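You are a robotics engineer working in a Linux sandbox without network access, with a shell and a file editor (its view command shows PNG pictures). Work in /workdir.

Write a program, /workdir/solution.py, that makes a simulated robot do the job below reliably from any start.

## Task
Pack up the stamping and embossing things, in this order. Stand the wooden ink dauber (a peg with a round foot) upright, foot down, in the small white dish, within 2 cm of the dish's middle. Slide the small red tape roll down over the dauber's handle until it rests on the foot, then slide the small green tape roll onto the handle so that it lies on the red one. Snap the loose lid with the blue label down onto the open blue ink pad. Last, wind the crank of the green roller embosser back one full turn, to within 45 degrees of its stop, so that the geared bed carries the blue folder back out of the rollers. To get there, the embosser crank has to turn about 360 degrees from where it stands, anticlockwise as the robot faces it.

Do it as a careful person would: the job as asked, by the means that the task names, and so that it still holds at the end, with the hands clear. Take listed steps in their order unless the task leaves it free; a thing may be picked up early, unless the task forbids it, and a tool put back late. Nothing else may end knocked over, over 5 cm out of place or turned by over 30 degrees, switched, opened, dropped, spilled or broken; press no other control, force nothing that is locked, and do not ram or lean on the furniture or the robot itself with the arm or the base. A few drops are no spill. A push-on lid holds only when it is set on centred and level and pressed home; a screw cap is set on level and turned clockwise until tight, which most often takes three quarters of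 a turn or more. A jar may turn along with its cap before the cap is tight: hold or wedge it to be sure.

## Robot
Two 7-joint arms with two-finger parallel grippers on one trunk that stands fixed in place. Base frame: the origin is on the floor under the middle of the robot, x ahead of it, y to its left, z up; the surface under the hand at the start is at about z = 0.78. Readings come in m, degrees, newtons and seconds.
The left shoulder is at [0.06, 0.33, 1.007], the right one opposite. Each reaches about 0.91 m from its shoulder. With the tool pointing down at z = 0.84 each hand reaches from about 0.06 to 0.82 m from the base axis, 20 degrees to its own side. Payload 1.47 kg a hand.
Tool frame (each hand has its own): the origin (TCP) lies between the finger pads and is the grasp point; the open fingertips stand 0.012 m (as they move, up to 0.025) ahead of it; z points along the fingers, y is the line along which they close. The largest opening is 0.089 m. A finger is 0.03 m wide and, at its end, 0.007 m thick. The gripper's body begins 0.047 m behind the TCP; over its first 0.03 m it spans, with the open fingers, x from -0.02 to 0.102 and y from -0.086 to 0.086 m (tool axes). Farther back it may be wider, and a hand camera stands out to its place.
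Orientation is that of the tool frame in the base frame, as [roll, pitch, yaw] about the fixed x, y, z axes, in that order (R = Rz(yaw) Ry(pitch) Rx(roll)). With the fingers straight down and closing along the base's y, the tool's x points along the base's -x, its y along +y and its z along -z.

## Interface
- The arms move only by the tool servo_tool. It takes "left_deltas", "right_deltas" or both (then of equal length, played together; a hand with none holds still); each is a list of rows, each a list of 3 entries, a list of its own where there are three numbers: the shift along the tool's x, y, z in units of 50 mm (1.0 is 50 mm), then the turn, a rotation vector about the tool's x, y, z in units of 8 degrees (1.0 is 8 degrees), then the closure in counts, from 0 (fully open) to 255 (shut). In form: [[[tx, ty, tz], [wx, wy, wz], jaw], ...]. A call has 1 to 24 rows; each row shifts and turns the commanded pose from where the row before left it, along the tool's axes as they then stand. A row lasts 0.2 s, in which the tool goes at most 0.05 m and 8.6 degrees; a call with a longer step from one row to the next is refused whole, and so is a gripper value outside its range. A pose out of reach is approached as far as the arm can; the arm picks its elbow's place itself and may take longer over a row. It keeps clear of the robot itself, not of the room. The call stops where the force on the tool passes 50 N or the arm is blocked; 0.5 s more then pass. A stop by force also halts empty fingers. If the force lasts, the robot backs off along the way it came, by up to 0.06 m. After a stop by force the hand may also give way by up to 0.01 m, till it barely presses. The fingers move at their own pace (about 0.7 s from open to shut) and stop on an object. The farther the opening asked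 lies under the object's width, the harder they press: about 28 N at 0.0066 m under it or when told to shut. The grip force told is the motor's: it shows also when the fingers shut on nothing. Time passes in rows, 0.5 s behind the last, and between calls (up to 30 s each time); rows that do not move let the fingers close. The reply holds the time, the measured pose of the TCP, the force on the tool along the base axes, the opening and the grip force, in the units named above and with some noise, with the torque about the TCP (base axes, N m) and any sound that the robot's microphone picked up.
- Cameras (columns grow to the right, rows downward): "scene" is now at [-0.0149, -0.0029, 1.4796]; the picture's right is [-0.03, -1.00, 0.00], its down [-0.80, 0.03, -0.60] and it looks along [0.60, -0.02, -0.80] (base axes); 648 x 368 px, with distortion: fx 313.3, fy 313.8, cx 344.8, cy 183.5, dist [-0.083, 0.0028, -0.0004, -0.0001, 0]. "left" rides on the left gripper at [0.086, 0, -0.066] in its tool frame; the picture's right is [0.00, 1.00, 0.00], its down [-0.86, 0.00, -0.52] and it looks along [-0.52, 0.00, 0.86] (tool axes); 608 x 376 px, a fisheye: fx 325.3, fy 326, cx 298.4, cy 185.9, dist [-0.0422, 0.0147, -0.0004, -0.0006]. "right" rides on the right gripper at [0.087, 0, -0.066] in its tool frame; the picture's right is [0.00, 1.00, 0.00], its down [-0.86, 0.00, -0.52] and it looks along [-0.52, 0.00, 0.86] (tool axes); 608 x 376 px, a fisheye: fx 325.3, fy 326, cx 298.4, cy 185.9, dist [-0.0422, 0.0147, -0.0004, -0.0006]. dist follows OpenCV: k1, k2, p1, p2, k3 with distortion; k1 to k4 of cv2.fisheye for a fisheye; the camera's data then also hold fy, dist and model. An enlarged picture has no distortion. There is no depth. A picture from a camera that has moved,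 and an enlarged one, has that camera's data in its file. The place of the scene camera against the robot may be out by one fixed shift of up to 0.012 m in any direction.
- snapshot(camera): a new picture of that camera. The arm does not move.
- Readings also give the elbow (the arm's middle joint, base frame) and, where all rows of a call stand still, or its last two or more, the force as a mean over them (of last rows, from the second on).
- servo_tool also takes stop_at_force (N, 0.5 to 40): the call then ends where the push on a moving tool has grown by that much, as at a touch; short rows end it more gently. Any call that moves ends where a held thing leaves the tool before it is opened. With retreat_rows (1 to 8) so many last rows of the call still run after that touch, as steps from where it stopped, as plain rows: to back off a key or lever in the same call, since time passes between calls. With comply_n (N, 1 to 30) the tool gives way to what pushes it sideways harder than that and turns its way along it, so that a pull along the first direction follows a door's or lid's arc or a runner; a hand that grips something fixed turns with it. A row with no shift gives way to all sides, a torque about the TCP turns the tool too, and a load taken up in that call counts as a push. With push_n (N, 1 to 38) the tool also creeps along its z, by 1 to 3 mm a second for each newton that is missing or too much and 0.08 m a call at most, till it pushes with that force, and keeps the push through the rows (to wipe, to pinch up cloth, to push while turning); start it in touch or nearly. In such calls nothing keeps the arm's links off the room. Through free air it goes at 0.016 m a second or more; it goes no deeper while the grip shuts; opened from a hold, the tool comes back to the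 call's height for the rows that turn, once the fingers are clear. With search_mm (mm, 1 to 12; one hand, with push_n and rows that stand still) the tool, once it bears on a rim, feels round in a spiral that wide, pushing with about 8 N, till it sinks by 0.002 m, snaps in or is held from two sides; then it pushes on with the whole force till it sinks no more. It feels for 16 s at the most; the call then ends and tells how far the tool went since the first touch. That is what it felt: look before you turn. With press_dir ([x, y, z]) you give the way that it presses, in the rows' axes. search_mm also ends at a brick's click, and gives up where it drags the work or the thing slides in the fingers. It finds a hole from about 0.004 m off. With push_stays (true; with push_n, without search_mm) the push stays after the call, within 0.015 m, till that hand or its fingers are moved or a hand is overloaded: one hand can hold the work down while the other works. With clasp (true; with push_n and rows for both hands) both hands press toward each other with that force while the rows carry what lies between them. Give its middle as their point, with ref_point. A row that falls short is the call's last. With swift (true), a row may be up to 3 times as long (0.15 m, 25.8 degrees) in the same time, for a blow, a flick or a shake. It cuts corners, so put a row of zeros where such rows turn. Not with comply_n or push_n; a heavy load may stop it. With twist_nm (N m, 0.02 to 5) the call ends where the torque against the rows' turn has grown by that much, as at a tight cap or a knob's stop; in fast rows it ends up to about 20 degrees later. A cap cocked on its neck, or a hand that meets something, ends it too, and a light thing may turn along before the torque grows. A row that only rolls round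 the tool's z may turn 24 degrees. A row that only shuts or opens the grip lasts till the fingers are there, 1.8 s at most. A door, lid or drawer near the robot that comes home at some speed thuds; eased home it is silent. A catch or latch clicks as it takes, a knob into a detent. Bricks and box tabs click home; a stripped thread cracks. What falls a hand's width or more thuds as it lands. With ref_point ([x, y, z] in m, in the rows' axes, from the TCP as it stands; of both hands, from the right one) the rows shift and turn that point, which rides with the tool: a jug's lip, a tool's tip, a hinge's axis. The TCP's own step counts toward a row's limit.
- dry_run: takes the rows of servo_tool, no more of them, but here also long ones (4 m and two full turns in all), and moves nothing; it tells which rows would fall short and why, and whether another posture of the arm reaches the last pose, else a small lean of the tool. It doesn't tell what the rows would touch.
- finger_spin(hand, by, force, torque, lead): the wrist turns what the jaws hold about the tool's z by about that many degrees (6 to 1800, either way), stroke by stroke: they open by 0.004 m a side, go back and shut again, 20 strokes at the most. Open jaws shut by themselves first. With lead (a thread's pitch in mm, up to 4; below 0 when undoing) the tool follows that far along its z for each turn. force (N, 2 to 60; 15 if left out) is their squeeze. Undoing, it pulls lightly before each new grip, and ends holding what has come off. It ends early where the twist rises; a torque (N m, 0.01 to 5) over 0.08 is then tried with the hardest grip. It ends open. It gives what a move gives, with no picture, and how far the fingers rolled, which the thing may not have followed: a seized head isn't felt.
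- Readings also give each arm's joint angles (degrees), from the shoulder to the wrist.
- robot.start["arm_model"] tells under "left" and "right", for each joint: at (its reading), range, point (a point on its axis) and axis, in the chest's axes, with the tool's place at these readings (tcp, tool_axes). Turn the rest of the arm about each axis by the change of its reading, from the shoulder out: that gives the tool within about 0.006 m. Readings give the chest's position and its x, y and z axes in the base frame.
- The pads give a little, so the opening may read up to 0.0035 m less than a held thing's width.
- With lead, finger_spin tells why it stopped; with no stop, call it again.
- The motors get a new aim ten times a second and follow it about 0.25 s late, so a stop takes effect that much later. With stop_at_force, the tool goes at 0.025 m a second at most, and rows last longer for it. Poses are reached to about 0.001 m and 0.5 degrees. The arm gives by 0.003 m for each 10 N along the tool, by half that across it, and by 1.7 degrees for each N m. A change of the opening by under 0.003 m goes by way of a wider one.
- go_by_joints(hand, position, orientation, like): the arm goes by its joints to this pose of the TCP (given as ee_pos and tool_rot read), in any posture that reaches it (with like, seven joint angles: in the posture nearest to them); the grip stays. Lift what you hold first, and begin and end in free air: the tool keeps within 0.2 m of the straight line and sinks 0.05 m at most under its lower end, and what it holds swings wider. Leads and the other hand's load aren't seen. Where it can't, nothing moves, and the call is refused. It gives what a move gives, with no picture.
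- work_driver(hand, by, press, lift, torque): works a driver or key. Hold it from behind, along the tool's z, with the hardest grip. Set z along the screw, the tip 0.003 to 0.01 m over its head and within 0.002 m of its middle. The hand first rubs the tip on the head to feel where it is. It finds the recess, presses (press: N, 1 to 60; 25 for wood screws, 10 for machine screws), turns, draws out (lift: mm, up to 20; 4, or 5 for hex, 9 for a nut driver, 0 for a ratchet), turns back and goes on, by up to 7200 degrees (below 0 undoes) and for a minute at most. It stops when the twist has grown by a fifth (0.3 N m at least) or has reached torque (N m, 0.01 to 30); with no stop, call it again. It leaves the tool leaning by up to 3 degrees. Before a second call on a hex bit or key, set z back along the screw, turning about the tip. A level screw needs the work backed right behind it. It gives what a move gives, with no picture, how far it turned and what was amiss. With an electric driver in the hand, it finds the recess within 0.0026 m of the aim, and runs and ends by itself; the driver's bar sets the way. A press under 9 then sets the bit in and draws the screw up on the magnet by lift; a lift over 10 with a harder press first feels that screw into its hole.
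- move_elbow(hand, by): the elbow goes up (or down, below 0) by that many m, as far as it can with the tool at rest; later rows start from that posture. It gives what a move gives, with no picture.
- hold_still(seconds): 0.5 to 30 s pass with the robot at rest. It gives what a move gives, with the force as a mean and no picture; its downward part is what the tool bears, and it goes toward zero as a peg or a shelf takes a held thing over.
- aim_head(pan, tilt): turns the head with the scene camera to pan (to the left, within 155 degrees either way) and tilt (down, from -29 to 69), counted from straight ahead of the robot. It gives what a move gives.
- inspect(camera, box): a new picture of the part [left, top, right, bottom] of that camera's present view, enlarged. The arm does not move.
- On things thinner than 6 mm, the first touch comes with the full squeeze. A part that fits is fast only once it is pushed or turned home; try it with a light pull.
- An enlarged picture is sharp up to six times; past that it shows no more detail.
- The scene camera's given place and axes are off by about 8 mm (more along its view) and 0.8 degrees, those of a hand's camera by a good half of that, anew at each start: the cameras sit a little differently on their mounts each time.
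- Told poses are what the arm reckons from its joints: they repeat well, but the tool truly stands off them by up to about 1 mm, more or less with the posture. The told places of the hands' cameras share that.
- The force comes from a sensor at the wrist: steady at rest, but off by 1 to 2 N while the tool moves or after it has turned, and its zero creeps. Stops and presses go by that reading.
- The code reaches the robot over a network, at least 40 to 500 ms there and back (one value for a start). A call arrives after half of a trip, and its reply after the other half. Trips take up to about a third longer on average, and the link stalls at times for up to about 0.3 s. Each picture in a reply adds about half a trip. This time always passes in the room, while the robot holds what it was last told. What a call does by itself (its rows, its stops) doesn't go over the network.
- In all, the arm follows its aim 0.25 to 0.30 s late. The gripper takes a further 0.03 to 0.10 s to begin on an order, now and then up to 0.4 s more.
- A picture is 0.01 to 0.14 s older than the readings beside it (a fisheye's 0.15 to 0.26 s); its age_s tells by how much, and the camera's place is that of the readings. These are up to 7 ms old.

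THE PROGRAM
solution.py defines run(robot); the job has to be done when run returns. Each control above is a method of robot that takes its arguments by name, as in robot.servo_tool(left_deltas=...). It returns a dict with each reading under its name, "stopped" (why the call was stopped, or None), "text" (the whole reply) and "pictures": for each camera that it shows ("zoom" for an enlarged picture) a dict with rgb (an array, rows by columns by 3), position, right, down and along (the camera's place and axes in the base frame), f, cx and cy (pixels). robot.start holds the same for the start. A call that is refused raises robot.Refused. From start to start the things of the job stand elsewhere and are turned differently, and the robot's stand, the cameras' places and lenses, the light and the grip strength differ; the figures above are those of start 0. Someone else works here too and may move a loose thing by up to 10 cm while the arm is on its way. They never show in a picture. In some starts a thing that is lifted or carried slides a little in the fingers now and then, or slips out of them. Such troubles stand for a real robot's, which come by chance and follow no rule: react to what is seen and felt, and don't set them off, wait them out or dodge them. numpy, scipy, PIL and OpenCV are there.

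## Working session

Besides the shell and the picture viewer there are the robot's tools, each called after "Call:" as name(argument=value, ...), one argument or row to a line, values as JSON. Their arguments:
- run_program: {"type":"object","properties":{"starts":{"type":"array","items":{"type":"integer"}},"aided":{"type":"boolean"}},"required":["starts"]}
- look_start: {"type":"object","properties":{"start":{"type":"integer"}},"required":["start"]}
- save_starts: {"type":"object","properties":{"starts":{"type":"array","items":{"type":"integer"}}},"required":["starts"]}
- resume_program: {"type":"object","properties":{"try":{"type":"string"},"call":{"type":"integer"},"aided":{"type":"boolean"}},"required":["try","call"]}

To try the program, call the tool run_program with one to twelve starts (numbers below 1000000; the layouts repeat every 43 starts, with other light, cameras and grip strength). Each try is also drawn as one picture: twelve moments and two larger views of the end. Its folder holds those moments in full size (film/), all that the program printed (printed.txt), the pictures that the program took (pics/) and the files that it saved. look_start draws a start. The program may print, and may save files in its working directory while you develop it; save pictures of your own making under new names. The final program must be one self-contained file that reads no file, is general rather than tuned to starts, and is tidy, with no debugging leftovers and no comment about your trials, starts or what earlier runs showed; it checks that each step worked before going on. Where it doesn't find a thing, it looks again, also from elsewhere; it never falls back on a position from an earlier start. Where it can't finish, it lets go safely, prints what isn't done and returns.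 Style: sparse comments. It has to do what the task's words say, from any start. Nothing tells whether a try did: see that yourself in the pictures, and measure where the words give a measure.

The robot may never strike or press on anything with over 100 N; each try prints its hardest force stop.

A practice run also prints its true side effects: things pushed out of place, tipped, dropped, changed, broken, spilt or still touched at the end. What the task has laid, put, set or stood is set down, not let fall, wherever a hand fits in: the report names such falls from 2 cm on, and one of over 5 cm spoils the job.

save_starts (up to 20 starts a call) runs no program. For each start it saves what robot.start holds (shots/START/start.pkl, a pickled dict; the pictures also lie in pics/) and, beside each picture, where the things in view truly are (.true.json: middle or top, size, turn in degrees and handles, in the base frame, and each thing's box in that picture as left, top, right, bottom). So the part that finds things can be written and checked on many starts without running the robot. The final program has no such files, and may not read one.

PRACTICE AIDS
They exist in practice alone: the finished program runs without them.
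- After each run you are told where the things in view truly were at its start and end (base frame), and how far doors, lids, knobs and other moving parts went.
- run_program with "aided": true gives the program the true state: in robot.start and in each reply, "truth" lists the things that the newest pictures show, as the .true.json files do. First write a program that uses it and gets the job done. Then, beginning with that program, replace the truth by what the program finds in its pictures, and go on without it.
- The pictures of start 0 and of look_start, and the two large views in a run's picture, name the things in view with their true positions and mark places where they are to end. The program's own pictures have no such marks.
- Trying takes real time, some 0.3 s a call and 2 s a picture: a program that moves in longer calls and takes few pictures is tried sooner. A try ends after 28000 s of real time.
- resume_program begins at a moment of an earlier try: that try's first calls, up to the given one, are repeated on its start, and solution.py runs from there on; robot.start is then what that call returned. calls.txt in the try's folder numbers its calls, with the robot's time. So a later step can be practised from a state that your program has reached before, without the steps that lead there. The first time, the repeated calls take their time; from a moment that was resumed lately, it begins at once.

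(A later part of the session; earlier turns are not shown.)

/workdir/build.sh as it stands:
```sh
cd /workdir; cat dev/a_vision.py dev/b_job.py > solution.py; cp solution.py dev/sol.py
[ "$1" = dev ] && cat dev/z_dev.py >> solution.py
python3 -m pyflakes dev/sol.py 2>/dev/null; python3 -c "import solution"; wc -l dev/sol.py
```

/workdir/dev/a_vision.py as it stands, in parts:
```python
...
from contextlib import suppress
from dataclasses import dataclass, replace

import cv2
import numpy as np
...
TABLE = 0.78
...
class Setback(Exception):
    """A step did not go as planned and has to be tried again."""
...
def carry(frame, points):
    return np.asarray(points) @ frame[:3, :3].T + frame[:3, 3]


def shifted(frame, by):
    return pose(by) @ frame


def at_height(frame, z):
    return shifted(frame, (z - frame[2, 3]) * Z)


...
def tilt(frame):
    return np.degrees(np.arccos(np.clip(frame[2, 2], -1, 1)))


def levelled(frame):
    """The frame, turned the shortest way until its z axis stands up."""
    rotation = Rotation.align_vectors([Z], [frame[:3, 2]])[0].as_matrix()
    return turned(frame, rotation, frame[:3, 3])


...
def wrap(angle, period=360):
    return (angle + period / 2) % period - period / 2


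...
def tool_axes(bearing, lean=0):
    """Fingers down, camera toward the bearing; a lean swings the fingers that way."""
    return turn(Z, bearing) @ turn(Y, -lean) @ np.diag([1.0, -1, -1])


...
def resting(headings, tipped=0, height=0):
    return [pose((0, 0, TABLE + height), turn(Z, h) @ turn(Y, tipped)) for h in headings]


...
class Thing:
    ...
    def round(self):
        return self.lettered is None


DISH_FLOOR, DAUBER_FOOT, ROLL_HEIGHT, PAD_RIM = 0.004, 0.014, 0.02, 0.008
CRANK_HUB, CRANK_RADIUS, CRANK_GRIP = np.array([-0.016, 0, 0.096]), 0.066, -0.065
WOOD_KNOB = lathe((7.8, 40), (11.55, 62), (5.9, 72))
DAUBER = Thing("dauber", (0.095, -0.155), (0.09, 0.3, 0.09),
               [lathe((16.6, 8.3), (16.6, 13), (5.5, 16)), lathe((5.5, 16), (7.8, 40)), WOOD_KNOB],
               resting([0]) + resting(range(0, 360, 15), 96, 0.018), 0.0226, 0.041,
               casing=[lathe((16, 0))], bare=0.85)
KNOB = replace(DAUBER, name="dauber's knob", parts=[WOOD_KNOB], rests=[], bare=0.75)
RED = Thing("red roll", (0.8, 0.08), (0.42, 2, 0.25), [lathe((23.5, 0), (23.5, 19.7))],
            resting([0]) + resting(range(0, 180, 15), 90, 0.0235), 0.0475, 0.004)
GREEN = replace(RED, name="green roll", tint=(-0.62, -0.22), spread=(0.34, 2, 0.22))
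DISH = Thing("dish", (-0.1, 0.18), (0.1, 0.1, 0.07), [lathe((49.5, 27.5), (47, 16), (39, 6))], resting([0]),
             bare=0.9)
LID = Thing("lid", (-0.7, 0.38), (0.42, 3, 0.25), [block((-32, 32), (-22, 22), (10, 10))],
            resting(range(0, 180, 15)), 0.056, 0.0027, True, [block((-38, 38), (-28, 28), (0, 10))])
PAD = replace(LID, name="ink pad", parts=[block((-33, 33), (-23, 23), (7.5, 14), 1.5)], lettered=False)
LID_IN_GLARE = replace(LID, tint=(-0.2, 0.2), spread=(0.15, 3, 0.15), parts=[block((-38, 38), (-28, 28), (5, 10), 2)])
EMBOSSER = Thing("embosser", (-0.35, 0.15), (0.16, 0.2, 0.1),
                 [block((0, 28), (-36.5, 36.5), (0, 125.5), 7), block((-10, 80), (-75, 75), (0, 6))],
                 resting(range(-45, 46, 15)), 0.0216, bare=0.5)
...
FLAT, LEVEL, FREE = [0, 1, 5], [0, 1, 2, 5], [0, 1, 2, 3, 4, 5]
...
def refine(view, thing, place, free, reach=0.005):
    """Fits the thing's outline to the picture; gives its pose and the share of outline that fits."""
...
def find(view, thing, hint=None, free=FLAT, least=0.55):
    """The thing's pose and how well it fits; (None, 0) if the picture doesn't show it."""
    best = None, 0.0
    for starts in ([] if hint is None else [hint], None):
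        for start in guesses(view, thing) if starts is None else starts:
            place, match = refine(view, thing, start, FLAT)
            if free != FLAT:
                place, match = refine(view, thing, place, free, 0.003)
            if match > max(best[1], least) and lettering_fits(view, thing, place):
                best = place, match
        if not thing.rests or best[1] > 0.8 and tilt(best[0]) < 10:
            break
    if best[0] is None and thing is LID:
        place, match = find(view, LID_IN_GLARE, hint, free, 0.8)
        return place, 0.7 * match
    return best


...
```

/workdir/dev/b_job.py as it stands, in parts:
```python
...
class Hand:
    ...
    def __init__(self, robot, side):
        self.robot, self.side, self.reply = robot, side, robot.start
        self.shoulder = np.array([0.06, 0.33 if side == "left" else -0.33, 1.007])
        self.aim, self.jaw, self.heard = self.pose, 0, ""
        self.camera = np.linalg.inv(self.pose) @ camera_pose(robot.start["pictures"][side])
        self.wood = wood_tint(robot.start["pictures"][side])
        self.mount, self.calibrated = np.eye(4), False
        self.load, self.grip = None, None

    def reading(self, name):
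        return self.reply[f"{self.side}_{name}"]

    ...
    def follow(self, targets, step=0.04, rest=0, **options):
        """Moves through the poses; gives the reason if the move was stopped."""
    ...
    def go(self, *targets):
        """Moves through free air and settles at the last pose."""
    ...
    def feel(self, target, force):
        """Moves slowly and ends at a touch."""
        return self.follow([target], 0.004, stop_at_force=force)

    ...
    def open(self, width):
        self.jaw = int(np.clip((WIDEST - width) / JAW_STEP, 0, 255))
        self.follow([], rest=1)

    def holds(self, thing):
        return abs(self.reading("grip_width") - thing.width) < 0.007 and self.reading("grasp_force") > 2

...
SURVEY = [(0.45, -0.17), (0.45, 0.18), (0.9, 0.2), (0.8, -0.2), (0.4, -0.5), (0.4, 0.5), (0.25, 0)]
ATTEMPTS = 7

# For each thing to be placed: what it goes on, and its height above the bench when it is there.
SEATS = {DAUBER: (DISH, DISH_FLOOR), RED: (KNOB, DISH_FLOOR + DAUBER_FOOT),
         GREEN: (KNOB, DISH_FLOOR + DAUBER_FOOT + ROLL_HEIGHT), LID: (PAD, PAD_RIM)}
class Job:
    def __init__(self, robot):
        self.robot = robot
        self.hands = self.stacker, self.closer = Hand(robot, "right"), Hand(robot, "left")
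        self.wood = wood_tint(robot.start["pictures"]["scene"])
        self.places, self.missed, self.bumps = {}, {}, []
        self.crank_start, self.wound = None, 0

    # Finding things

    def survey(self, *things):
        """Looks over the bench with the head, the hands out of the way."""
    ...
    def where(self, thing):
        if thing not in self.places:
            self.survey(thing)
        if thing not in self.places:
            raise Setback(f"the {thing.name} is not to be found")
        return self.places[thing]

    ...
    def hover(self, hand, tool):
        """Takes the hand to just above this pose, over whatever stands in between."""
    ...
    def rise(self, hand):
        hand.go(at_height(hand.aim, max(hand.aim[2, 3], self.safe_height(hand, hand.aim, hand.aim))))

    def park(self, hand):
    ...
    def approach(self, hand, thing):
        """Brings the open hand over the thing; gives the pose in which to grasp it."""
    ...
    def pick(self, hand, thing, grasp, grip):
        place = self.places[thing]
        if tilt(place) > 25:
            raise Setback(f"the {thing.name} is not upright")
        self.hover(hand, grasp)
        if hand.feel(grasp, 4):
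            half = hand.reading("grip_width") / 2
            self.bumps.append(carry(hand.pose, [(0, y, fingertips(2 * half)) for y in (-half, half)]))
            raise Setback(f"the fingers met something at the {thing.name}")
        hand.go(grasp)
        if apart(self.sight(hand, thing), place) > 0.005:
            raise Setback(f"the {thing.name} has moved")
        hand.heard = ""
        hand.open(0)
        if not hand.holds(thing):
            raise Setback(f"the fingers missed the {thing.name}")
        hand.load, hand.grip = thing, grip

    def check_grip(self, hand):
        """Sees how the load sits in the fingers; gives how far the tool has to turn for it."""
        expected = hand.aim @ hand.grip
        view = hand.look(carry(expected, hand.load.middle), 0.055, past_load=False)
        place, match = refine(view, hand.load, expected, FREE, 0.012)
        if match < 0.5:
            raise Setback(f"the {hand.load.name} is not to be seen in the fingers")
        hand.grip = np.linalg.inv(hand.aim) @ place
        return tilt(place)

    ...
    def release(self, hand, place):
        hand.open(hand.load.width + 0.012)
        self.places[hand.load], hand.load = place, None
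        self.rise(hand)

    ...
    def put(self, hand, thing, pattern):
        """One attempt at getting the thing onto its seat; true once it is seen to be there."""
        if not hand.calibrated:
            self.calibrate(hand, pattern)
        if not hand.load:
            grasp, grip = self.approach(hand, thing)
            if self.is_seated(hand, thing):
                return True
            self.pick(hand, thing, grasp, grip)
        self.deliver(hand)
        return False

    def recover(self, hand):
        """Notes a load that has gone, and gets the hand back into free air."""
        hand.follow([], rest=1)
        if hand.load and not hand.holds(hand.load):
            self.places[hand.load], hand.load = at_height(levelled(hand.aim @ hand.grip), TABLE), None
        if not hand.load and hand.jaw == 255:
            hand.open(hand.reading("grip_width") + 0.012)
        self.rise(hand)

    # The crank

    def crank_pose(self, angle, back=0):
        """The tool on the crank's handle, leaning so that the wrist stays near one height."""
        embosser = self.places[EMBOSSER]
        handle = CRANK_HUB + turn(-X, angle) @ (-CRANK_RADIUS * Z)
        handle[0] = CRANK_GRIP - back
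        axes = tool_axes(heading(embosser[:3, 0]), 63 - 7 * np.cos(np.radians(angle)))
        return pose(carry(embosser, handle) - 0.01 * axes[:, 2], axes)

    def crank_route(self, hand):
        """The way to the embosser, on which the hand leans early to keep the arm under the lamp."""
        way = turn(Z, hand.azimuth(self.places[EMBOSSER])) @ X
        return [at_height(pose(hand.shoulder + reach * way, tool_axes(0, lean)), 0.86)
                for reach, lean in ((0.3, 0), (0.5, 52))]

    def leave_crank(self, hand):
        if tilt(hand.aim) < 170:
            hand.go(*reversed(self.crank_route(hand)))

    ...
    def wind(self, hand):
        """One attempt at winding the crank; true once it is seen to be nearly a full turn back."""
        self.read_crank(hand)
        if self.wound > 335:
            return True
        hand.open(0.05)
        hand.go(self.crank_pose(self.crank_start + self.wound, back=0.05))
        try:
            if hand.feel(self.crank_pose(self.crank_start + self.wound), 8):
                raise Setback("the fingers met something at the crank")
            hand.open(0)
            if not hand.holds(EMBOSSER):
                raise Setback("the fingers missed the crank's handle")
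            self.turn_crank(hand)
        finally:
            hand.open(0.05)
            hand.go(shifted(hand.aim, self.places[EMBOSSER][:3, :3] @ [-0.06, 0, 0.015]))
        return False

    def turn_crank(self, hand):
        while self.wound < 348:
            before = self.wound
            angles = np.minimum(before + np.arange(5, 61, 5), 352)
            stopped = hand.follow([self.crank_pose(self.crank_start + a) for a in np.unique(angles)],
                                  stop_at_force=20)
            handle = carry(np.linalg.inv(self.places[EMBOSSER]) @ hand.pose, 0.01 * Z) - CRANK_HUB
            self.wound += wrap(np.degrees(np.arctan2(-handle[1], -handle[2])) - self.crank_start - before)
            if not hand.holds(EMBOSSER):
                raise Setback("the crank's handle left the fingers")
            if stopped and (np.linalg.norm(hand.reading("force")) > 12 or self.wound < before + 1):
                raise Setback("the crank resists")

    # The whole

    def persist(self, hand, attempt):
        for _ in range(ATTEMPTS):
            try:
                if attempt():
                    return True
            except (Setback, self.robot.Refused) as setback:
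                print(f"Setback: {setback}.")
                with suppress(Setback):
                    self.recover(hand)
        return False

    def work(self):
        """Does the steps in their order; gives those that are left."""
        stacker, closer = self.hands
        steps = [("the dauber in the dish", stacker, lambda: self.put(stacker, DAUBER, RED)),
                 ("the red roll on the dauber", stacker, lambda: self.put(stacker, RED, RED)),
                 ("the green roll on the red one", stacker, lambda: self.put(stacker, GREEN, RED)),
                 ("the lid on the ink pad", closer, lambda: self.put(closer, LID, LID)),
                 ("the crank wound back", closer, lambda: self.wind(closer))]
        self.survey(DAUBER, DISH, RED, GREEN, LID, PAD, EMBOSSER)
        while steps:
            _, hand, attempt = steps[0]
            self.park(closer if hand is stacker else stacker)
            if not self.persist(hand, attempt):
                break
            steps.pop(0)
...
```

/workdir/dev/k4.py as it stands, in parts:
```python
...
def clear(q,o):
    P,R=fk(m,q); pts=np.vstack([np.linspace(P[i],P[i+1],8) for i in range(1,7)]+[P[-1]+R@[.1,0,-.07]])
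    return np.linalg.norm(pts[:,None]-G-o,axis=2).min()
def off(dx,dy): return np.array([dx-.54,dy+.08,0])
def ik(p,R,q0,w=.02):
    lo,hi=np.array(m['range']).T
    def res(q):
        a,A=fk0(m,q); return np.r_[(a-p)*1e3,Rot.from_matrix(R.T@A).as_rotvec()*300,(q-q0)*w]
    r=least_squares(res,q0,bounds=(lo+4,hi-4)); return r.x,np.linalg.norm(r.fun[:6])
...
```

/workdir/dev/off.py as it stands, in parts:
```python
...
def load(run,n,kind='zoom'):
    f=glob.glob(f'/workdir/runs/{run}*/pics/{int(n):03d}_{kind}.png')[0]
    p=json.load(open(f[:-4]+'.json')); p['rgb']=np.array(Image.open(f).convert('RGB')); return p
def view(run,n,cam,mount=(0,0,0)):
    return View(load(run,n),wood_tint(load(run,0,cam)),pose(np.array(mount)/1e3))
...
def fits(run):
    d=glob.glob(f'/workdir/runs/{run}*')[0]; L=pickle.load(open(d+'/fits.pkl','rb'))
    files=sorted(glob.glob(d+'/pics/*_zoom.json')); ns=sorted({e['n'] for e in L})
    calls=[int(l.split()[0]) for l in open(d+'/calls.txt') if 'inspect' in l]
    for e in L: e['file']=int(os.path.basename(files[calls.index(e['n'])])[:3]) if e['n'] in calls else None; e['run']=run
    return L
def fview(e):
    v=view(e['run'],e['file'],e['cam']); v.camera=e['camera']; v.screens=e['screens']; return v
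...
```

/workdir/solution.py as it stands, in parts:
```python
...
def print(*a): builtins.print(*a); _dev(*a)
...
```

```bash
cd /workdir; ls -la --time-style=full-iso runs | tail -8; ls -la --time-style=full-iso solution.py; uptime; df -h /workdir /tmp | cat; free -m; ps aux --sort=-%cpu | head -8 | cut -c1-200
```

```text
drwxr-xr-x  4 agent agent 4096 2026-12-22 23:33:18.123117688 +0000 009_start0
drwxr-xr-x  4 agent agent 4096 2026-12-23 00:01:41.195041205 +0000 010_start0
drwxr-xr-x  4 agent agent 4096 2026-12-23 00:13:05.519010473 +0000 011_start0
drwxr-xr-x  4 agent agent 4096 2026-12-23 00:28:52.390967950 +0000 012_start0
drwxr-xr-x  4 agent agent 4096 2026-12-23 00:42:36.290930949 +0000 013_start1
drwxr-xr-x  4 agent agent 4096 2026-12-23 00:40:11.426937455 +0000 013_start32
drwxr-xr-x  4 agent agent 4096 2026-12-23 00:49:43.510911763 +0000 014_start32
drwxr-xr-x  4 agent agent 4096 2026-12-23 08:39:24.041646207 +0000 015_start3
-rw-r--r-- 1 agent agent 44082 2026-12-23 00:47:14.658918448 +0000 solution.py
 16:25:51 up 20:05,  0 users,  load average: 0.78, 0.95, 0.98
Filesystem      Size  Used Avail Use% Mounted on
/dev/vda        252G  1.8G   80G   3% /
/dev/vda        252G  1.8G   80G   3% /
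               total        used        free      shared  buff/cache   available
Mem:            3987         243        3810          13         110        3743
Swap:              0           0           0
USER       PID %CPU %MEM    VSZ   RSS TTY      STAT START   TIME COMMAND
root         1  0.2  0.3  64824 12360 ?        S<Ll Dec22   2:46 /process_api --firecracker-init --addr 0.0.0.0:2024 --max-ws-buffer-size 32768 --block-local-connections --log-vsock-port 5002 --contro
root      2746  0.0  0.0      0     0 ?        I    00:13   0:05 [kworker/0:1-virtio_vsock]
root        38  0.0  0.0      0     0 ?        S    Dec22   0:04 [kcompactd0]
root      2782  0.0  0.0      0     0 ?        I    00:18   0:03 [kworker/1:2-virtio_vsock]
root        15  0.0  0.0      0     0 ?        R    Dec22   0:02 [rcu_preempt]
root        23  0.0  0.0      0     0 ?        S    Dec22   0:01 [migration/1]
```

```bash
cd /workdir; for r in 014_start32 015_start3; do echo == $r; ls -laR --time-style=full-iso runs/$r | head -50; for f in dev.txt printed.txt calls.txt; do echo -- $f; tail -25 runs/$r/$f 2>&1 | cut -c1-230; done; done
```

```text
== 014_start32
runs/014_start32:
total 92
drwxr-xr-x  4 agent agent  4096 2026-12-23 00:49:43.510911763 +0000 .
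drwxr-xr-x 15 agent agent  4096 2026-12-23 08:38:56.641647438 +0000 ..
drwxr-xr-x  2 agent agent  4096 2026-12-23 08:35:55.881655555 +0000 .link
-rw-r--r--  1 agent agent  3996 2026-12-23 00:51:56.886905773 +0000 dev.txt
-rw-r--r--  1 agent agent 24928 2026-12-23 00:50:51.659622516 +0000 fits.pkl
drwxr-xr-x  2 agent agent  4096 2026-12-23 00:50:51.357329612 +0000 pics
-rw-r--r--  1 agent agent     0 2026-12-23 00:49:15.873472176 +0000 printed.txt
-rw-r--r--  1 agent agent 44082 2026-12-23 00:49:15.292378587 +0000 solution.py

runs/014_start32/.link:
total 428
drwxr-xr-x 2 agent agent 4096 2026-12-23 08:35:55.881655555 +0000 .
drwxr-xr-x 4 agent agent 4096 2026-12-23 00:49:43.510911763 +0000 ..
-rw-r--r-- 1 agent agent 5021 1970-01-01 00:00:00.000000000 +0000 answer0
-rw-r--r-- 1 agent agent 3875 1970-01-01 00:00:00.000000000 +0000 answer1
-rw-r--r-- 1 agent agent 4151 1970-01-01 00:00:00.000000000 +0000 answer10
-rw-r--r-- 1 agent agent 2432 1970-01-01 00:00:00.000000000 +0000 answer11
-rw-r--r-- 1 agent agent 4147 1970-01-01 00:00:00.000000000 +0000 answer12
-rw-r--r-- 1 agent agent 2432 1970-01-01 00:00:00.000000000 +0000 answer13
-rw-r--r-- 1 agent agent 4153 1970-01-01 00:00:00.000000000 +0000 answer14
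-rw-r--r-- 1 agent agent 2432 1970-01-01 00:00:00.000000000 +0000 answer15
-rw-r--r-- 1 agent agent 4143 1970-01-01 00:00:00.000000000 +0000 answer16
-rw-r--r-- 1 agent agent 2432 1970-01-01 00:00:00.000000000 +0000 answer17
-rw-r--r-- 1 agent agent 4139 1970-01-01 00:00:00.000000000 +0000 answer18
-rw-r--r-- 1 agent agent 4149 1970-01-01 00:00:00.000000000 +0000 answer19
-rw-r--r-- 1 agent agent 3966 1970-01-01 00:00:00.000000000 +0000 answer2
-rw-r--r-- 1 agent agent 2434 1970-01-01 00:00:00.000000000 +0000 answer20
-rw-r--r-- 1 agent agent 4160 1970-01-01 00:00:00.000000000 +0000 answer21
-rw-r--r-- 1 agent agent 4154 1970-01-01 00:00:00.000000000 +0000 answer22
-rw-r--r-- 1 agent agent 3858 1970-01-01 00:00:00.000000000 +0000 answer23
-rw-r--r-- 1 agent agent 4141 1970-01-01 00:00:00.000000000 +0000 answer24
-rw-r--r-- 1 agent agent 2418 1970-01-01 00:00:00.000000000 +0000 answer25
-rw-r--r-- 1 agent agent 4225 1970-01-01 00:00:00.000000000 +0000 answer26
-rw-r--r-- 1 agent agent 2496 1970-01-01 00:00:00.000000000 +0000 answer27
-rw-r--r-- 1 agent agent 4225 1970-01-01 00:00:00.000000000 +0000 answer28
-rw-r--r-- 1 agent agent 4220 1970-01-01 00:00:00.000000000 +0000 answer29
-rw-r--r-- 1 agent agent 4264 1970-01-01 00:00:00.000000000 +0000 answer3
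-rw-r--r-- 1 agent agent 4056 1970-01-01 00:00:00.000000000 +0000 answer30
-rw-r--r-- 1 agent agent 4218 1970-01-01 00:00:00.000000000 +0000 answer31
-rw-r--r-- 1 agent agent 4145 1970-01-01 00:00:00.000000000 +0000 answer32
-rw-r--r-- 1 agent agent 4142 1970-01-01 00:00:00.000000000 +0000 answer33
-rw-r--r-- 1 agent agent 4086 1970-01-01 00:00:00.000000000 +0000 answer34
-rw-r--r-- 1 agent agent 4083 1970-01-01 00:00:00.000000000 +0000 answer35
-rw-r--r-- 1 agent agent 4072 1970-01-01 00:00:00.000000000 +0000 answer36
-rw-r--r-- 1 agent agent 4063 1970-01-01 00:00:00.000000000 +0000 answer37
-rw-r--r-- 1 agent agent 4076 1970-01-01 00:00:00.000000000 +0000 answer38
-rw-r--r-- 1 agent agent 4074 1970-01-01 00:00:00.000000000 +0000 answer39
-rw-r--r-- 1 agent agent 4277 1970-01-01 00:00:00.000000000 +0000 answer4
-- dev.txt
  [20] find ink pad 0.74 [370.9  97.6 783.2] tilt 3.3 h 90.8 err [ 1.  -2.   3.1] true tilt 0 yaw -90.0
  [21] servo_tool left [0.3543, 0.2694, 0.8449] F [-1.0, 0.8, -0.4] w 0.0819 0.1 J [-10 -23  24 160  14  42   1] E [-0.01  0.3   1.3 ] []
  [22] servo_tool left [0.3546, 0.2694, 0.8607] F [-1.1, 0.5, -0.5] w 0.0819 0.0 J [-10 -26  23 159  14  46   1] E [-0.02  0.3   1.29] []
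  [23] move_elbow left [0.3542, 0.2696, 0.86] F [-1.3, 0.9, 0.0] w 0.0819 0.0 J [-59 -63  68 154  59  75 -35] E [-0.03  0.09  1.16] []
  [24] servo_tool left [0.7053, 0.1647, 0.9003] F [-0.9, 0.4, 0.0] w 0.0819 0.1 J [-92 -89  97 112 140  29 -55] E [0.12 0.04 1.01] []
  [25] inspect right None F None w None None J [] E [] []
  [25] find embosser 0.90 [861.  179.8 779.7] tilt 0.0 h 0.1 
  [26] servo_tool left [0.7068, 0.1782, 0.9001] F [-0.9, 0.2, -0.1] w 0.0819 0.0 J [-92 -89  96 113 141  31 -57] E [0.13 0.04 1.01] []
  [27] inspect right None F None w None None J [] E [] []
  [27] find embosser 0.98 [860.4 180.1 780.2] tilt 0.0 h 0.2 
  crank 359.0 0.0
  [28] servo_tool left [0.7068, 0.1781, 0.9001] F [-0.6, 0.2, 0.1] w 0.0499 0.0 J [-92 -89  96 113 141  31 -57] E [0.13 0.04 1.01] []
  [29] servo_tool left [0.7375, 0.1792, 0.8158] F [-1.0, 0.4, 0.2] w 0.0499 0.2 J [-102  -91  103  102  135   31  -51] E [0.17 0.05 0.99] []
  [30] servo_tool left [0.7879, 0.1797, 0.8164] F [0.5, -0.1, -0.3] w 0.0499 0.0 J [-111  -93  102   89  130   29  -46] E [0.21 0.08 0.98] []
  [31] servo_tool left [0.7881, 0.1799, 0.8165] F [0.7, 0.1, -0.2] w 0.0215 26.5 J [-111  -93  102   89  130   29  -46] E [0.21 0.08 0.98] []
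  [32] servo_tool left [0.7882, 0.1272, 0.8438] F [1.3, 4.4, -4.3] w 0.0218 26.7 J [-108  -92  101   86  123   24  -37] E [0.2  0.07 0.99] []
  [33] servo_tool left [0.7871, 0.1168, 0.9078] F [-1.3, -2.2, -4.9] w 0.0218 27.0 J [-106  -90   98   88  127   22  -41] E [0.19 0.06 1.  ] []
  [34] servo_tool left [0.7854, 0.1628, 0.9584] F [-5.2, -7.7, 9.0] w 0.0211 26.4 J [-105  -90   91   95  139   28  -51] E [0.19 0.06 1.  ] []
  [35] servo_tool left [0.7859, 0.2272, 0.9327] F [-5.1, -1.1, 2.7] w 0.0215 26.7 J [-109  -92   92  100  144   34  -57] E [0.2  0.07 1.  ] []
  [36] servo_tool left [0.7872, 0.2459, 0.8749] F [-2.5, 0.7, 3.6] w 0.0215 27.2 J [-112  -93   95   98  142   37  -56] E [0.22 0.08 0.99] []
  [37] servo_tool left [0.7873, 0.2193, 0.8222] F [-3.0, 9.3, -4.0] w 0.0215 26.7 J [-112  -94   99   93  134   33  -49] E [0.22 0.08 0.98] []
  [38] servo_tool left [0.7877, 0.1975, 0.8139] F [-0.5, 6.6, -6.9] w 0.0215 26.8 J [-112  -94  100   91  131   32  -46] E [0.22 0.08 0.98] []
  [39] servo_tool left [0.7877, 0.1972, 0.8138] F [-0.5, 6.3, -6.8] w 0.0215 26.5 J [-112  -94  100   91  131   32  -46] E [0.22 0.08 0.98] []
  [40] servo_tool left [0.7878, 0.1969, 0.814] F [-0.7, 5.5, -7.3] w 0.0215 27.2 J [-112  -94  100   91  131   32  -46] E [0.22 0.08 0.98] []
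  [41] servo_tool left [0.7878, 0.1966, 0.814] F [-0.1, 5.7, -7.1] w 0.0215 26.7 J [-112  -94  100   91  131   32  -46] E [0.22 0.08 0.98] []
-- printed.txt
-- calls.txt
tail: cannot open 'runs/014_start32/calls.txt' for reading: No such file or directory
== 015_start3
runs/015_start3:
total 96
drwxr-xr-x  4 agent agent  4096 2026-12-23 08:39:24.041646207 +0000 .
drwxr-xr-x 15 agent agent  4096 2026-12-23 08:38:56.641647438 +0000 ..
drwxr-xr-x  2 agent agent  4096 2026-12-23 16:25:37.276389960 +0000 .link
-rw-r--r--  1 agent agent  5142 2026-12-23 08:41:54.873639433 +0000 dev.txt
-rw-r--r--  1 agent agent 25080 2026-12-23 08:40:33.317643096 +0000 fits.pkl
drwxr-xr-x  2 agent agent  4096 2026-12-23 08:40:33.032148485 +0000 pics
-rw-r--r--  1 agent agent     0 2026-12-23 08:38:57.262871567 +0000 printed.txt
-rw-r--r--  1 agent agent 44082 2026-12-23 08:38:56.648307710 +0000 solution.py

runs/015_start3/.link:
total 504
drwxr-xr-x 2 agent agent 4096 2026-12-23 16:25:37.276389960 +0000 .
drwxr-xr-x 4 agent agent 4096 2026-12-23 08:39:24.041646207 +0000 ..
-rw-r--r-- 1 agent agent 5193 1970-01-01 00:00:00.000000000 +0000 answer0
-rw-r--r-- 1 agent agent 3789 1970-01-01 00:00:00.000000000 +0000 answer1
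-rw-r--r-- 1 agent agent 4146 1970-01-01 00:00:00.000000000 +0000 answer10
-rw-r--r-- 1 agent agent 2433 1970-01-01 00:00:00.000000000 +0000 answer11
-rw-r--r-- 1 agent agent 4150 1970-01-01 00:00:00.000000000 +0000 answer12
-rw-r--r-- 1 agent agent 2433 1970-01-01 00:00:00.000000000 +0000 answer13
-rw-r--r-- 1 agent agent 4144 1970-01-01 00:00:00.000000000 +0000 answer14
-rw-r--r-- 1 agent agent 2433 1970-01-01 00:00:00.000000000 +0000 answer15
-rw-r--r-- 1 agent agent 4140 1970-01-01 00:00:00.000000000 +0000 answer16
-rw-r--r-- 1 agent agent 2433 1970-01-01 00:00:00.000000000 +0000 answer17
-rw-r--r-- 1 agent agent 4142 1970-01-01 00:00:00.000000000 +0000 answer18
-rw-r--r-- 1 agent agent 4139 1970-01-01 00:00:00.000000000 +0000 answer19
-rw-r--r-- 1 agent agent 3984 1970-01-01 00:00:00.000000000 +0000 answer2
-rw-r--r-- 1 agent agent 4141 1970-01-01 00:00:00.000000000 +0000 answer20
-rw-r--r-- 1 agent agent 2434 1970-01-01 00:00:00.000000000 +0000 answer21
-rw-r--r-- 1 agent agent 4135 1970-01-01 00:00:00.000000000 +0000 answer22
-rw-r--r-- 1 agent agent 4139 1970-01-01 00:00:00.000000000 +0000 answer23
-rw-r--r-- 1 agent agent 3859 1970-01-01 00:00:00.000000000 +0000 answer24
-rw-r--r-- 1 agent agent 4140 1970-01-01 00:00:00.000000000 +0000 answer25
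-rw-r--r-- 1 agent agent 2419 1970-01-01 00:00:00.000000000 +0000 answer26
-rw-r--r-- 1 agent agent 4214 1970-01-01 00:00:00.000000000 +0000 answer27
-rw-r--r-- 1 agent agent 2497 1970-01-01 00:00:00.000000000 +0000 answer28
-rw-r--r-- 1 agent agent 4216 1970-01-01 00:00:00.000000000 +0000 answer29
-rw-r--r-- 1 agent agent 4270 1970-01-01 00:00:00.000000000 +0000 answer3
-rw-r--r-- 1 agent agent 4213 1970-01-01 00:00:00.000000000 +0000 answer30
-rw-r--r-- 1 agent agent 4055 1970-01-01 00:00:00.000000000 +0000 answer31
-rw-r--r-- 1 agent agent 4207 1970-01-01 00:00:00.000000000 +0000 answer32
-rw-r--r-- 1 agent agent 4148 1970-01-01 00:00:00.000000000 +0000 answer33
-rw-r--r-- 1 agent agent 4146 1970-01-01 00:00:00.000000000 +0000 answer34
-rw-r--r-- 1 agent agent 4084 1970-01-01 00:00:00.000000000 +0000 answer35
-rw-r--r-- 1 agent agent 4086 1970-01-01 00:00:00.000000000 +0000 answer36
-rw-r--r-- 1 agent agent 4087 1970-01-01 00:00:00.000000000 +0000 answer37
-rw-r--r-- 1 agent agent 4068 1970-01-01 00:00:00.000000000 +0000 answer38
-rw-r--r-- 1 agent agent 4065 1970-01-01 00:00:00.000000000 +0000 answer39
-rw-r--r-- 1 agent agent 4312 1970-01-01 00:00:00.000000000 +0000 answer4
-- dev.txt
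  [28] inspect right None F None w None None J [] E [] []
  [28] find embosser 1.00 [860.7 130.8 780.4] tilt 0.0 h -0.1 
  crank 358.5 0.0
  [29] servo_tool left [0.7065, 0.1316, 0.9011] F [-3.3, -3.4, -5.5] w 0.0499 0.0 J [-90 -91  96 109 135  27 -47] E [0.11 0.04 1.  ] []
  [30] servo_tool left [0.7379, 0.1328, 0.817] F [-2.8, -3.0, -5.4] w 0.0499 0.2 J [-100  -93  102   98  128   28  -41] E [0.16 0.05 0.98] []
  [31] servo_tool left [0.7886, 0.1324, 0.8172] F [-0.6, 0.4, 0.1] w 0.0499 0.1 J [-109  -95  101   85  123   27  -35] E [0.2  0.07 0.97] []
  [32] servo_tool left [0.7884, 0.1327, 0.8169] F [-1.4, 0.1, 0.0] w 0.0216 27.7 J [-109  -95  101   86  123   27  -36] E [0.2  0.07 0.97] []
  [33] servo_tool left [0.7887, 0.0797, 0.8444] F [0.8, 4.5, -4.7] w 0.0221 27.4 J [-107  -94  100   82  114   22  -24] E [0.2  0.07 0.98] []
  [34] servo_tool left [0.7873, 0.068, 0.9081] F [-1.0, -3.6, -6.3] w 0.0221 27.7 J [-105  -92   96   83  117   20  -27] E [0.19 0.06 0.99] []
  [35] servo_tool left [0.7851, 0.115, 0.9606] F [-3.0, -8.4, 9.6] w 0.0207 27.8 J [-104  -93   91   90  132   24  -41] E [0.18 0.06 0.99] []
  [36] servo_tool left [0.7851, 0.1803, 0.9344] F [-8.1, -1.4, 5.7] w 0.0216 27.4 J [-106  -94   91   96  138   31  -48] E [0.19 0.06 0.99] []
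  [37] servo_tool left [0.786, 0.1963, 0.8772] F [-7.1, -0.5, 4.4] w 0.0216 27.9 J [-108  -95   94   96  137   34  -48] E [0.2  0.07 0.98] []
  [38] servo_tool left [0.7876, 0.1664, 0.8308] F [-5.5, 4.0, 2.2] w 0.0221 27.7 J [-109  -96   98   90  130   31  -40] E [0.2  0.07 0.97] []
  [39] servo_tool left [0.7882, 0.1491, 0.821] F [-5.6, 5.4, -1.1] w 0.0221 28.3 J [-109  -96   99   88  126   29  -36] E [0.2  0.07 0.97] []
  [40] servo_tool left [0.7882, 0.1489, 0.8209] F [-4.8, 4.6, -1.8] w 0.0221 27.8 J [-109  -96   99   88  126   29  -36] E [0.2  0.07 0.97] []
  [41] servo_tool left [0.7883, 0.1486, 0.8209] F [-4.6, 4.9, -1.7] w 0.0216 28.1 J [-109  -96   99   88  126   29  -36] E [0.2  0.07 0.97] []
  [42] servo_tool left [0.7882, 0.1483, 0.8209] F [-4.4, 4.9, -1.8] w 0.0216 28.0 J [-109  -96   99   87  126   29  -36] E [0.2  0.07 0.97] []
  [43] servo_tool left [0.7882, 0.148, 0.8208] F [-5.2, 4.7, -1.7] w 0.0216 27.7 J [-109  -96   99   87  126   29  -36] E [0.2  0.07 0.97] []
  [44] servo_tool left [0.7882, 0.1478, 0.8207] F [-4.9, 4.0, -1.6] w 0.0216 28.3 J [-109  -96   99   87  126   29  -36] E [0.2  0.07 0.97] []
  [45] servo_tool left [0.788, 0.1476, 0.8206] F [-5.1, 4.2, -1.6] w 0.0216 27.8 J [-109  -96   99   87  126   29  -36] E [0.2  0.07 0.97] []
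  [46] servo_tool left [0.788, 0.1474, 0.8205] F [-4.5, 3.8, -1.7] w 0.0216 27.6 J [-109  -96   99   87  126   29  -36] E [0.2  0.07 0.97] []
  [47] servo_tool left [0.7881, 0.1471, 0.8204] F [-3.5, 3.8, -2.0] w 0.0216 28.0 J [-109  -96   99   87  126   29  -36] E [0.2  0.07 0.97] []
  [48] servo_tool left [0.7882, 0.1469, 0.8203] F [-3.5, 3.7, -2.0] w 0.0216 27.6 J [-109  -96   99   87  126   29  -36] E [0.2  0.07 0.97] []
  [49] servo_tool left [0.7883, 0.1467, 0.8203] F [-4.1, 2.7, -1.6] w 0.0216 27.7 J [-109  -96   99   87  126   29  -36] E [0.2  0.07 0.97] []
  [50] servo_tool left [0.7883, 0.1464, 0.8202] F [-4.4, 2.6, -2.0] w 0.0216 28.4 J [-109  -96   99   87  126   29  -36] E [0.21 0.07 0.97] []
-- printed.txt
-- calls.txt
tail: cannot open 'runs/015_start3/calls.txt' for reading: No such file or directory
```

```bash
cd /workdir; diff runs/013_start1/solution.py solution.py
```

```text
142c142
<                  resting(range(-45, 46, 15)), 0.0216, bare=0.65)
---
>                  resting(range(-45, 46, 15)), 0.0216, bare=0.5)
397c397
< PARK_JOINTS, CRANK_JOINTS = [-44, -35, 0, 160, 0, 56, -44], [35, 47, -20, 103, 22, -28, 3]
---
> PARK_JOINTS = [-44, -35, 0, 160, 0, 56, -44]
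500a501,503
>     def lower_elbow(self, height):
>         self.reply = self.robot.move_elbow(hand=self.side, by=height - self.reading("elbow")[2])
> 
780c783
<         axes = tool_axes(heading(embosser[:3, 0]), min(72, max(52, 60 - 12 * np.cos(np.radians(angle)))))
---
>         axes = tool_axes(heading(embosser[:3, 0]), 63 - 7 * np.cos(np.radians(angle)))
782a786,795
>     def crank_route(self, hand):
>         """The way to the embosser, on which the hand leans early to keep the arm under the lamp."""
>         way = turn(Z, hand.azimuth(self.places[EMBOSSER])) @ X
>         return [at_height(pose(hand.shoulder + reach * way, tool_axes(0, lean)), 0.86)
>                 for reach, lean in ((0.3, 0), (0.5, 52))]
> 
>     def leave_crank(self, hand):
>         if tilt(hand.aim) < 170:
>             hand.go(*reversed(self.crank_route(hand)))
> 
787c800
<             spot = last @ pose((-0.155, 0, 0.12), tool_axes(0, 65))
---
>             path = [last @ pose((-0.155, 0, 0.12), tool_axes(0, 65))]
789,791c802,807
<                 self.hover(hand, self.ready_pose(hand))
<                 hand.swing(spot, CRANK_JOINTS)
<             hand.go(spot)
---
>                 ready, halfway = self.crank_route(hand)
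>                 self.hover(hand, ready)
>                 hand.go(ready)
>                 hand.lower_elbow(1.16)
>                 path.insert(0, halfway)
>             hand.go(*path)
807,814d822
<     def ready_pose(self, hand):
<         way = turn(Z, hand.azimuth(self.where(EMBOSSER))) @ X
<         return at_height(pose(hand.shoulder + 0.27 * way, tool_axes(0)), 0.88)
< 
<     def leave_crank(self, hand):
<         if tilt(hand.aim) < 150:
<             hand.swing(self.ready_pose(hand), [12, -35, 0, 163, 0, 52, 12])
< 
828d835
<             hand.open(hand.reading("grip_width") - 0.002)
925,926c932,933
<             if name == "go_by_joints" or extra or k.get("stop_at_force") == 20:
<                 _dev(f"  [{_T['n']}] {name} {h} {r.get(h + '_ee_pos')} F {r.get(h + '_force')} w {r.get(h + '_grip_width')} {r.get(h + '_grasp_force')} J {np.round(r.get(h + '_joint angles', [])).astype(int)}", extra)
---
>             if name in ("go_by_joints", "move_elbow") or extra or k.get("stop_at_force") == 20 or _T.get("all"):
>                 _dev(f"  [{_T['n']}] {name} {h} {r.get(h + '_ee_pos')} F {r.get(h + '_force')} w {r.get(h + '_grip_width')} {r.get(h + '_grasp_force')} J {np.round(r.get(h + '_joint angles', [])).astype(int)} E {np.round(r.get(h + '_elbow', []), 2)}", extra)
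941a949,959
> 
> def _work(self):
>     c = self.closer
>     self.survey(LID, PAD, EMBOSSER)
>     self.calibrate(c, LID)
>     self.approach(c, PAD)
>     _T["all"] = True
>     _dev(self.persist(c, lambda: self.wind(c)))
>     self.leave_crank(c)
>     return []
> Job.work = _work
```

```bash
cd /workdir; nproc; head -32 runs/015_start3/dev.txt | cut -c1-200 | tail -14; python3 - <<'E'
p='dev/b_job.py'; s=open(p).read()
def rep(a,b):
    global s
    assert s.count(a)==1,(s.count(a),a); s=s.replace(a,b)
a=s.index("    def turn_crank(self, hand):")
s=s[:a]+'''    def turn_crank(self, hand):
        angles = np.arange(CRANK_TURN, self.wound, -5)[::-1]
        for first in range(0, len(angles), 12):
            stopped = hand.follow([self.crank_pose(self.crank_start + angle) for angle in angles[first:first + 12]],
                                  stop_at_force=20)
            handle = carry(np.linalg.inv(self.places[EMBOSSER]) @ hand.pose, 0.01 * Z) - CRANK_HUB
            self.wound += wrap(np.degrees(np.arctan2(-handle[1], -handle[2])) - self.crank_start - self.wound)
            if stopped or not hand.holds(EMBOSSER):
                raise Setback(stopped or "the crank's handle left the fingers")

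    # The whole

    def persist(self, hand, attempt):
        """Repeats an attempt until it reports success, a limited number of times."""
        for _ in range(ATTEMPTS):
            try:
                self.park(self.closer if hand is self.stacker else self.stacker)
                if attempt():
                    return True
            except self.troubles as trouble:
                print(f"Setback: {trouble}.")
                with suppress(*self.troubles):
                    self.recover(hand)
        return False

    def work(self):
        """Does the steps in their order; gives those that are left."""
        stacker, closer = self.hands
        steps = [("the dauber in the dish", stacker, lambda: self.put(stacker, DAUBER, RED)),
                 ("the red roll on the dauber", stacker, lambda: self.put(stacker, RED, RED)),
                 ("the green roll on the red one", stacker, lambda: self.put(stacker, GREEN, RED)),
                 ("the lid on the ink pad", closer, lambda: self.put(closer, LID, LID)),
                 ("the crank wound back", closer, lambda: self.wind(closer))]
        with suppress(*self.troubles):
            self.survey(DAUBER, DISH, RED, GREEN, LID, PAD, EMBOSSER)
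        done = list(takewhile(lambda step: self.persist(*step[1:]), steps))
        for hand in self.hands:
            with suppress(*self.troubles):
                self.recover(hand)
                self.leave_crank(hand)
        return [name for name, _, _ in steps[len(done):]]


def run(robot):
    left = Job(robot).work()
    print("Not done: " + "; ".join(left) + "." if left else "All steps are done.")
'''
rep("ATTEMPTS = 7\n","ATTEMPTS = 7\nCRANK_TURN, CRANK_ENOUGH = 352, 330\n")
rep("if self.wound > 335:","if self.wound > CRANK_ENOUGH:")
rep("        self.crank_start, self.wound = None, 0\n","        self.crank_start, self.wound = None, 0\n        self.troubles = Setback, robot.Refused, np.linalg.LinAlgError\n")
rep("        self.load, self.grip = None, None\n","        self.load, self.grip, self.source = None, None, None\n")
rep("        hand.load, hand.grip = thing, grip\n","        hand.load, hand.grip, hand.source = thing, grip, levelled(place)\n")
rep('''        if match < 0.5:
            raise Setback(f"the {hand.load.name} is not to be seen''','''        if match < 0.5 and hand.load is LID:
            place, match = refine(view, LID_IN_GLARE, expected, FREE, 0.012)
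        if match < 0.5:
            raise Setback(f"the {hand.load.name} is not to be seen''')
rep('''        if not hand.load:
            grasp, grip = self.approach(hand, thing)
''','''        if not hand.load:
            self.where(SEATS[thing][0])
            grasp, grip = self.approach(hand, thing)
''')
a=s.index("    def recover(self, hand):"); b=s.index("    # The crank\n")
s=s[:a]+'''    def put_back(self, hand):
        """Sets the load down where it was picked up."""
        held = levelled(hand.aim @ hand.grip)
        place = shifted(held, hand.source[:3, 3] - held[:3, 3])
        tool = place @ np.linalg.inv(hand.grip)
        self.hover(hand, tool)
        hand.feel(shifted(tool, -0.015 * Z), 4)
        self.release(hand, place)

    def recover(self, hand):
        """Gets the hand back into free air and empty, noting where a lost load has gone."""
        hand.follow([], rest=1)
        if hand.load and hand.holds(hand.load):
            self.put_back(hand)
        if hand.load:
            self.places[hand.load], hand.load = at_height(levelled(hand.aim @ hand.grip), TABLE), None
        if hand.jaw == 255:
            hand.open(hand.reading("grip_width") + 0.012)
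        if tilt(hand.aim) > 150:
            self.rise(hand)

'''+s[b:]
rep('''        if tilt(hand.aim) < 170:
            hand.go(*reversed(self.crank_route(hand)))''','''        if tilt(hand.aim) < 150:
            hand.go(*reversed(self.crank_route(hand)))''')
open(p,'w').write(s)
p='dev/a_vision.py'; s=open(p).read()
rep("from dataclasses import dataclass, replace\n","from dataclasses import dataclass, replace\nfrom itertools import takewhile\n")
rep("parts=[WOOD_KNOB], rests=[], bare=0.75)","parts=[WOOD_KNOB], rests=resting([0], height=DISH_FLOOR), bare=0.75)")
rep("if not thing.rests or best[1] > 0.8 and tilt(best[0]) < 10:","if best[1] > (least if thing is KNOB else 0.8) and tilt(best[0]) < 10:")
open(p,'w').write(s)
E
sh build.sh; grep -n "while\b" solution.py; cd dev; cat > k8.py <<'E'
from k4 import *
for dx,dy in((.49,-.03),(.49,-.08),(.54,.07),(.59,-.03),(.59,.07),(.59,-.13)):
    o=off(dx,dy); view=np.array([.757,.13,.9])+o; az=np.arctan2(view[1]-.33,view[0]+.155-.06)
    W=[np.array([.06+r*np.cos(az),.33+r*np.sin(az),.86]) for r in(.3,.5)]+[view]; Ls=[0,52,65]
    q,e=ik(W[0],tool_axes(0,0),np.array([-59,-63,68,154,59,75,-35.]),.1); L=[]
    for i in range(2):
      for t in np.linspace(0,1,10):
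        q,e=ik(W[i]+(W[i+1]-W[i])*t,tool_axes(0,Ls[i]+(Ls[i+1]-Ls[i])*t),q); L.append((clear(q,o),e,q[3],abs(q[5])))
    for a in range(0,360,30):
        R=tool_axes(0,63-7*np.cos(np.radians(a))); c=np.array([.847,.13-.066*np.sin(np.radians(a)),.876-.066*np.cos(np.radians(a))])+o-.01*R[:,2]
        q,e=ik(c,R,q); L.append((clear(q,o),e,q[3],abs(q[5])))
    L=np.array(L); print(dx,dy,'clear %.3f e %.1f J4 %d J6 %d'%(L[:,0].min(),L[:,1].max(),L[:,2].min(),L[:,3].min()),np.round(q))
E
timeout 60 python3 k8.py; cat > t9.py <<'E'
from off import *
for e in fits('013_start1')+fits('013_start32'):
    if e['thing']=="dauber's knob":
        v=fview(e); p,mm=find(v,KNOB); print(e['n'],np.round(e['result'][0][:3,3]*1e3,1),round(e['result'][1],2),None if p is None else np.round(p[:3,3]*1e3,1),round(mm,2))
E
timeout 100 python3 t9.py
```

```text
2
  [28] inspect right None F None w None None J [] E [] []
  [28] find embosser 1.00 [860.7 130.8 780.4] tilt 0.0 h -0.1 
  crank 358.5 0.0
  [29] servo_tool left [0.7065, 0.1316, 0.9011] F [-3.3, -3.4, -5.5] w 0.0499 0.0 J [-90 -91  96 109 135  27 -47] E [0.11 0.04 1.  ] []
  [30] servo_tool left [0.7379, 0.1328, 0.817] F [-2.8, -3.0, -5.4] w 0.0499 0.2 J [-100  -93  102   98  128   28  -41] E [0.16 0.05 0.98] []
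  [31] servo_tool left [0.7886, 0.1324, 0.8172] F [-0.6, 0.4, 0.1] w 0.0499 0.1 J [-109  -95  101   85  123   27  -35] E [0.2  0.07 0.97] []
  [32] servo_tool left [0.7884, 0.1327, 0.8169] F [-1.4, 0.1, 0.0] w 0.0216 27.7 J [-109  -95  101   86  123   27  -36] E [0.2  0.07 0.97] []
  [33] servo_tool left [0.7887, 0.0797, 0.8444] F [0.8, 4.5, -4.7] w 0.0221 27.4 J [-107  -94  100   82  114   22  -24] E [0.2  0.07 0.98] []
  [34] servo_tool left [0.7873, 0.068, 0.9081] F [-1.0, -3.6, -6.3] w 0.0221 27.7 J [-105  -92   96   83  117   20  -27] E [0.19 0.06 0.99] []
  [35] servo_tool left [0.7851, 0.115, 0.9606] F [-3.0, -8.4, 9.6] w 0.0207 27.8 J [-104  -93   91   90  132   24  -41] E [0.18 0.06 0.99] []
  [36] servo_tool left [0.7851, 0.1803, 0.9344] F [-8.1, -1.4, 5.7] w 0.0216 27.4 J [-106  -94   91   96  138   31  -48] E [0.19 0.06 0.99] []
  [37] servo_tool left [0.786, 0.1963, 0.8772] F [-7.1, -0.5, 4.4] w 0.0216 27.9 J [-108  -95   94   96  137   34  -48] E [0.2  0.07 0.98] []
  [38] servo_tool left [0.7876, 0.1664, 0.8308] F [-5.5, 4.0, 2.2] w 0.0221 27.7 J [-109  -96   98   90  130   31  -40] E [0.2  0.07 0.97] []
  [39] servo_tool left [0.7882, 0.1491, 0.821] F [-5.6, 5.4, -1.1] w 0.0221 28.3 J [-109  -96   99   88  126   29  -36] E [0.2  0.07 0.97] []
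905 dev/sol.py
4:from itertools import takewhile
895:        done = list(takewhile(lambda step: self.persist(*step[1:]), steps))
0.49 -0.03 clear 0.142 e 0.0 J4 86 J6 24 [-111.  -98.   97.   93.  136.   36.  -47.]
0.49 -0.08 clear 0.159 e 0.0 J4 81 J6 22 [-109. -101.   94.   90.  131.   34.  -37.]
0.54 0.07 clear 0.174 e 0.0 J4 79 J6 26 [-129.  -93.   99.   83.  138.   38.  -59.]
0.59 -0.03 clear 0.184 e 0.0 J4 52 J6 22 [-134. -102.   89.   60.  125.   31.  -30.]
0.59 0.07 clear 0.185 e 0.0 J4 61 J6 24 [-140.  -97.   95.   65.  133.   34.  -48.]
0.59 -0.13 clear 0.183 e 0.0 J4 23 J6 21 [-134. -104.   84.   49.  110.   29.   -6.]
51 [590.8 -31.8 784. ] 0.78 [602. -25. 784.] 0.88
79 [590.6 -32.4 784. ] 1.08 [590.6 -32.4 784. ] 1.08
53 [489.5 -31.  784. ] 0.85 [489.5 -31.  784. ] 0.84
71 [490.1 -30.7 784. ] 1.13 [490.1 -30.8 784. ] 1.13
```

```bash
cd /workdir; python3 - <<'E'
p='dev/b_job.py'; s=open(p).read()
def rep(a,b):
    global s
    assert s.count(a)==1,(s.count(a),a); s=s.replace(a,b)
rep("robot.Refused, np.linalg.LinAlgError","robot.Refused, ValueError, cv2.error")
rep('''        self.reply = self.robot.move_elbow(hand=self.side, by=height - self.reading("elbow")[2])
''','''        excess = self.reading("elbow")[2] - height
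        if excess > 0.02:
            self.reply = self.robot.move_elbow(hand=self.side, by=-excess)
''')
open(p,'w').write(s)
E
sh build.sh; grep -nE "^\s*while " solution.py; tail -5 solution.py
```

```text
907 dev/sol.py


def run(robot):
    left = Job(robot).work()
    print("Not done: " + "; ".join(left) + "." if left else "All steps are done.")
```

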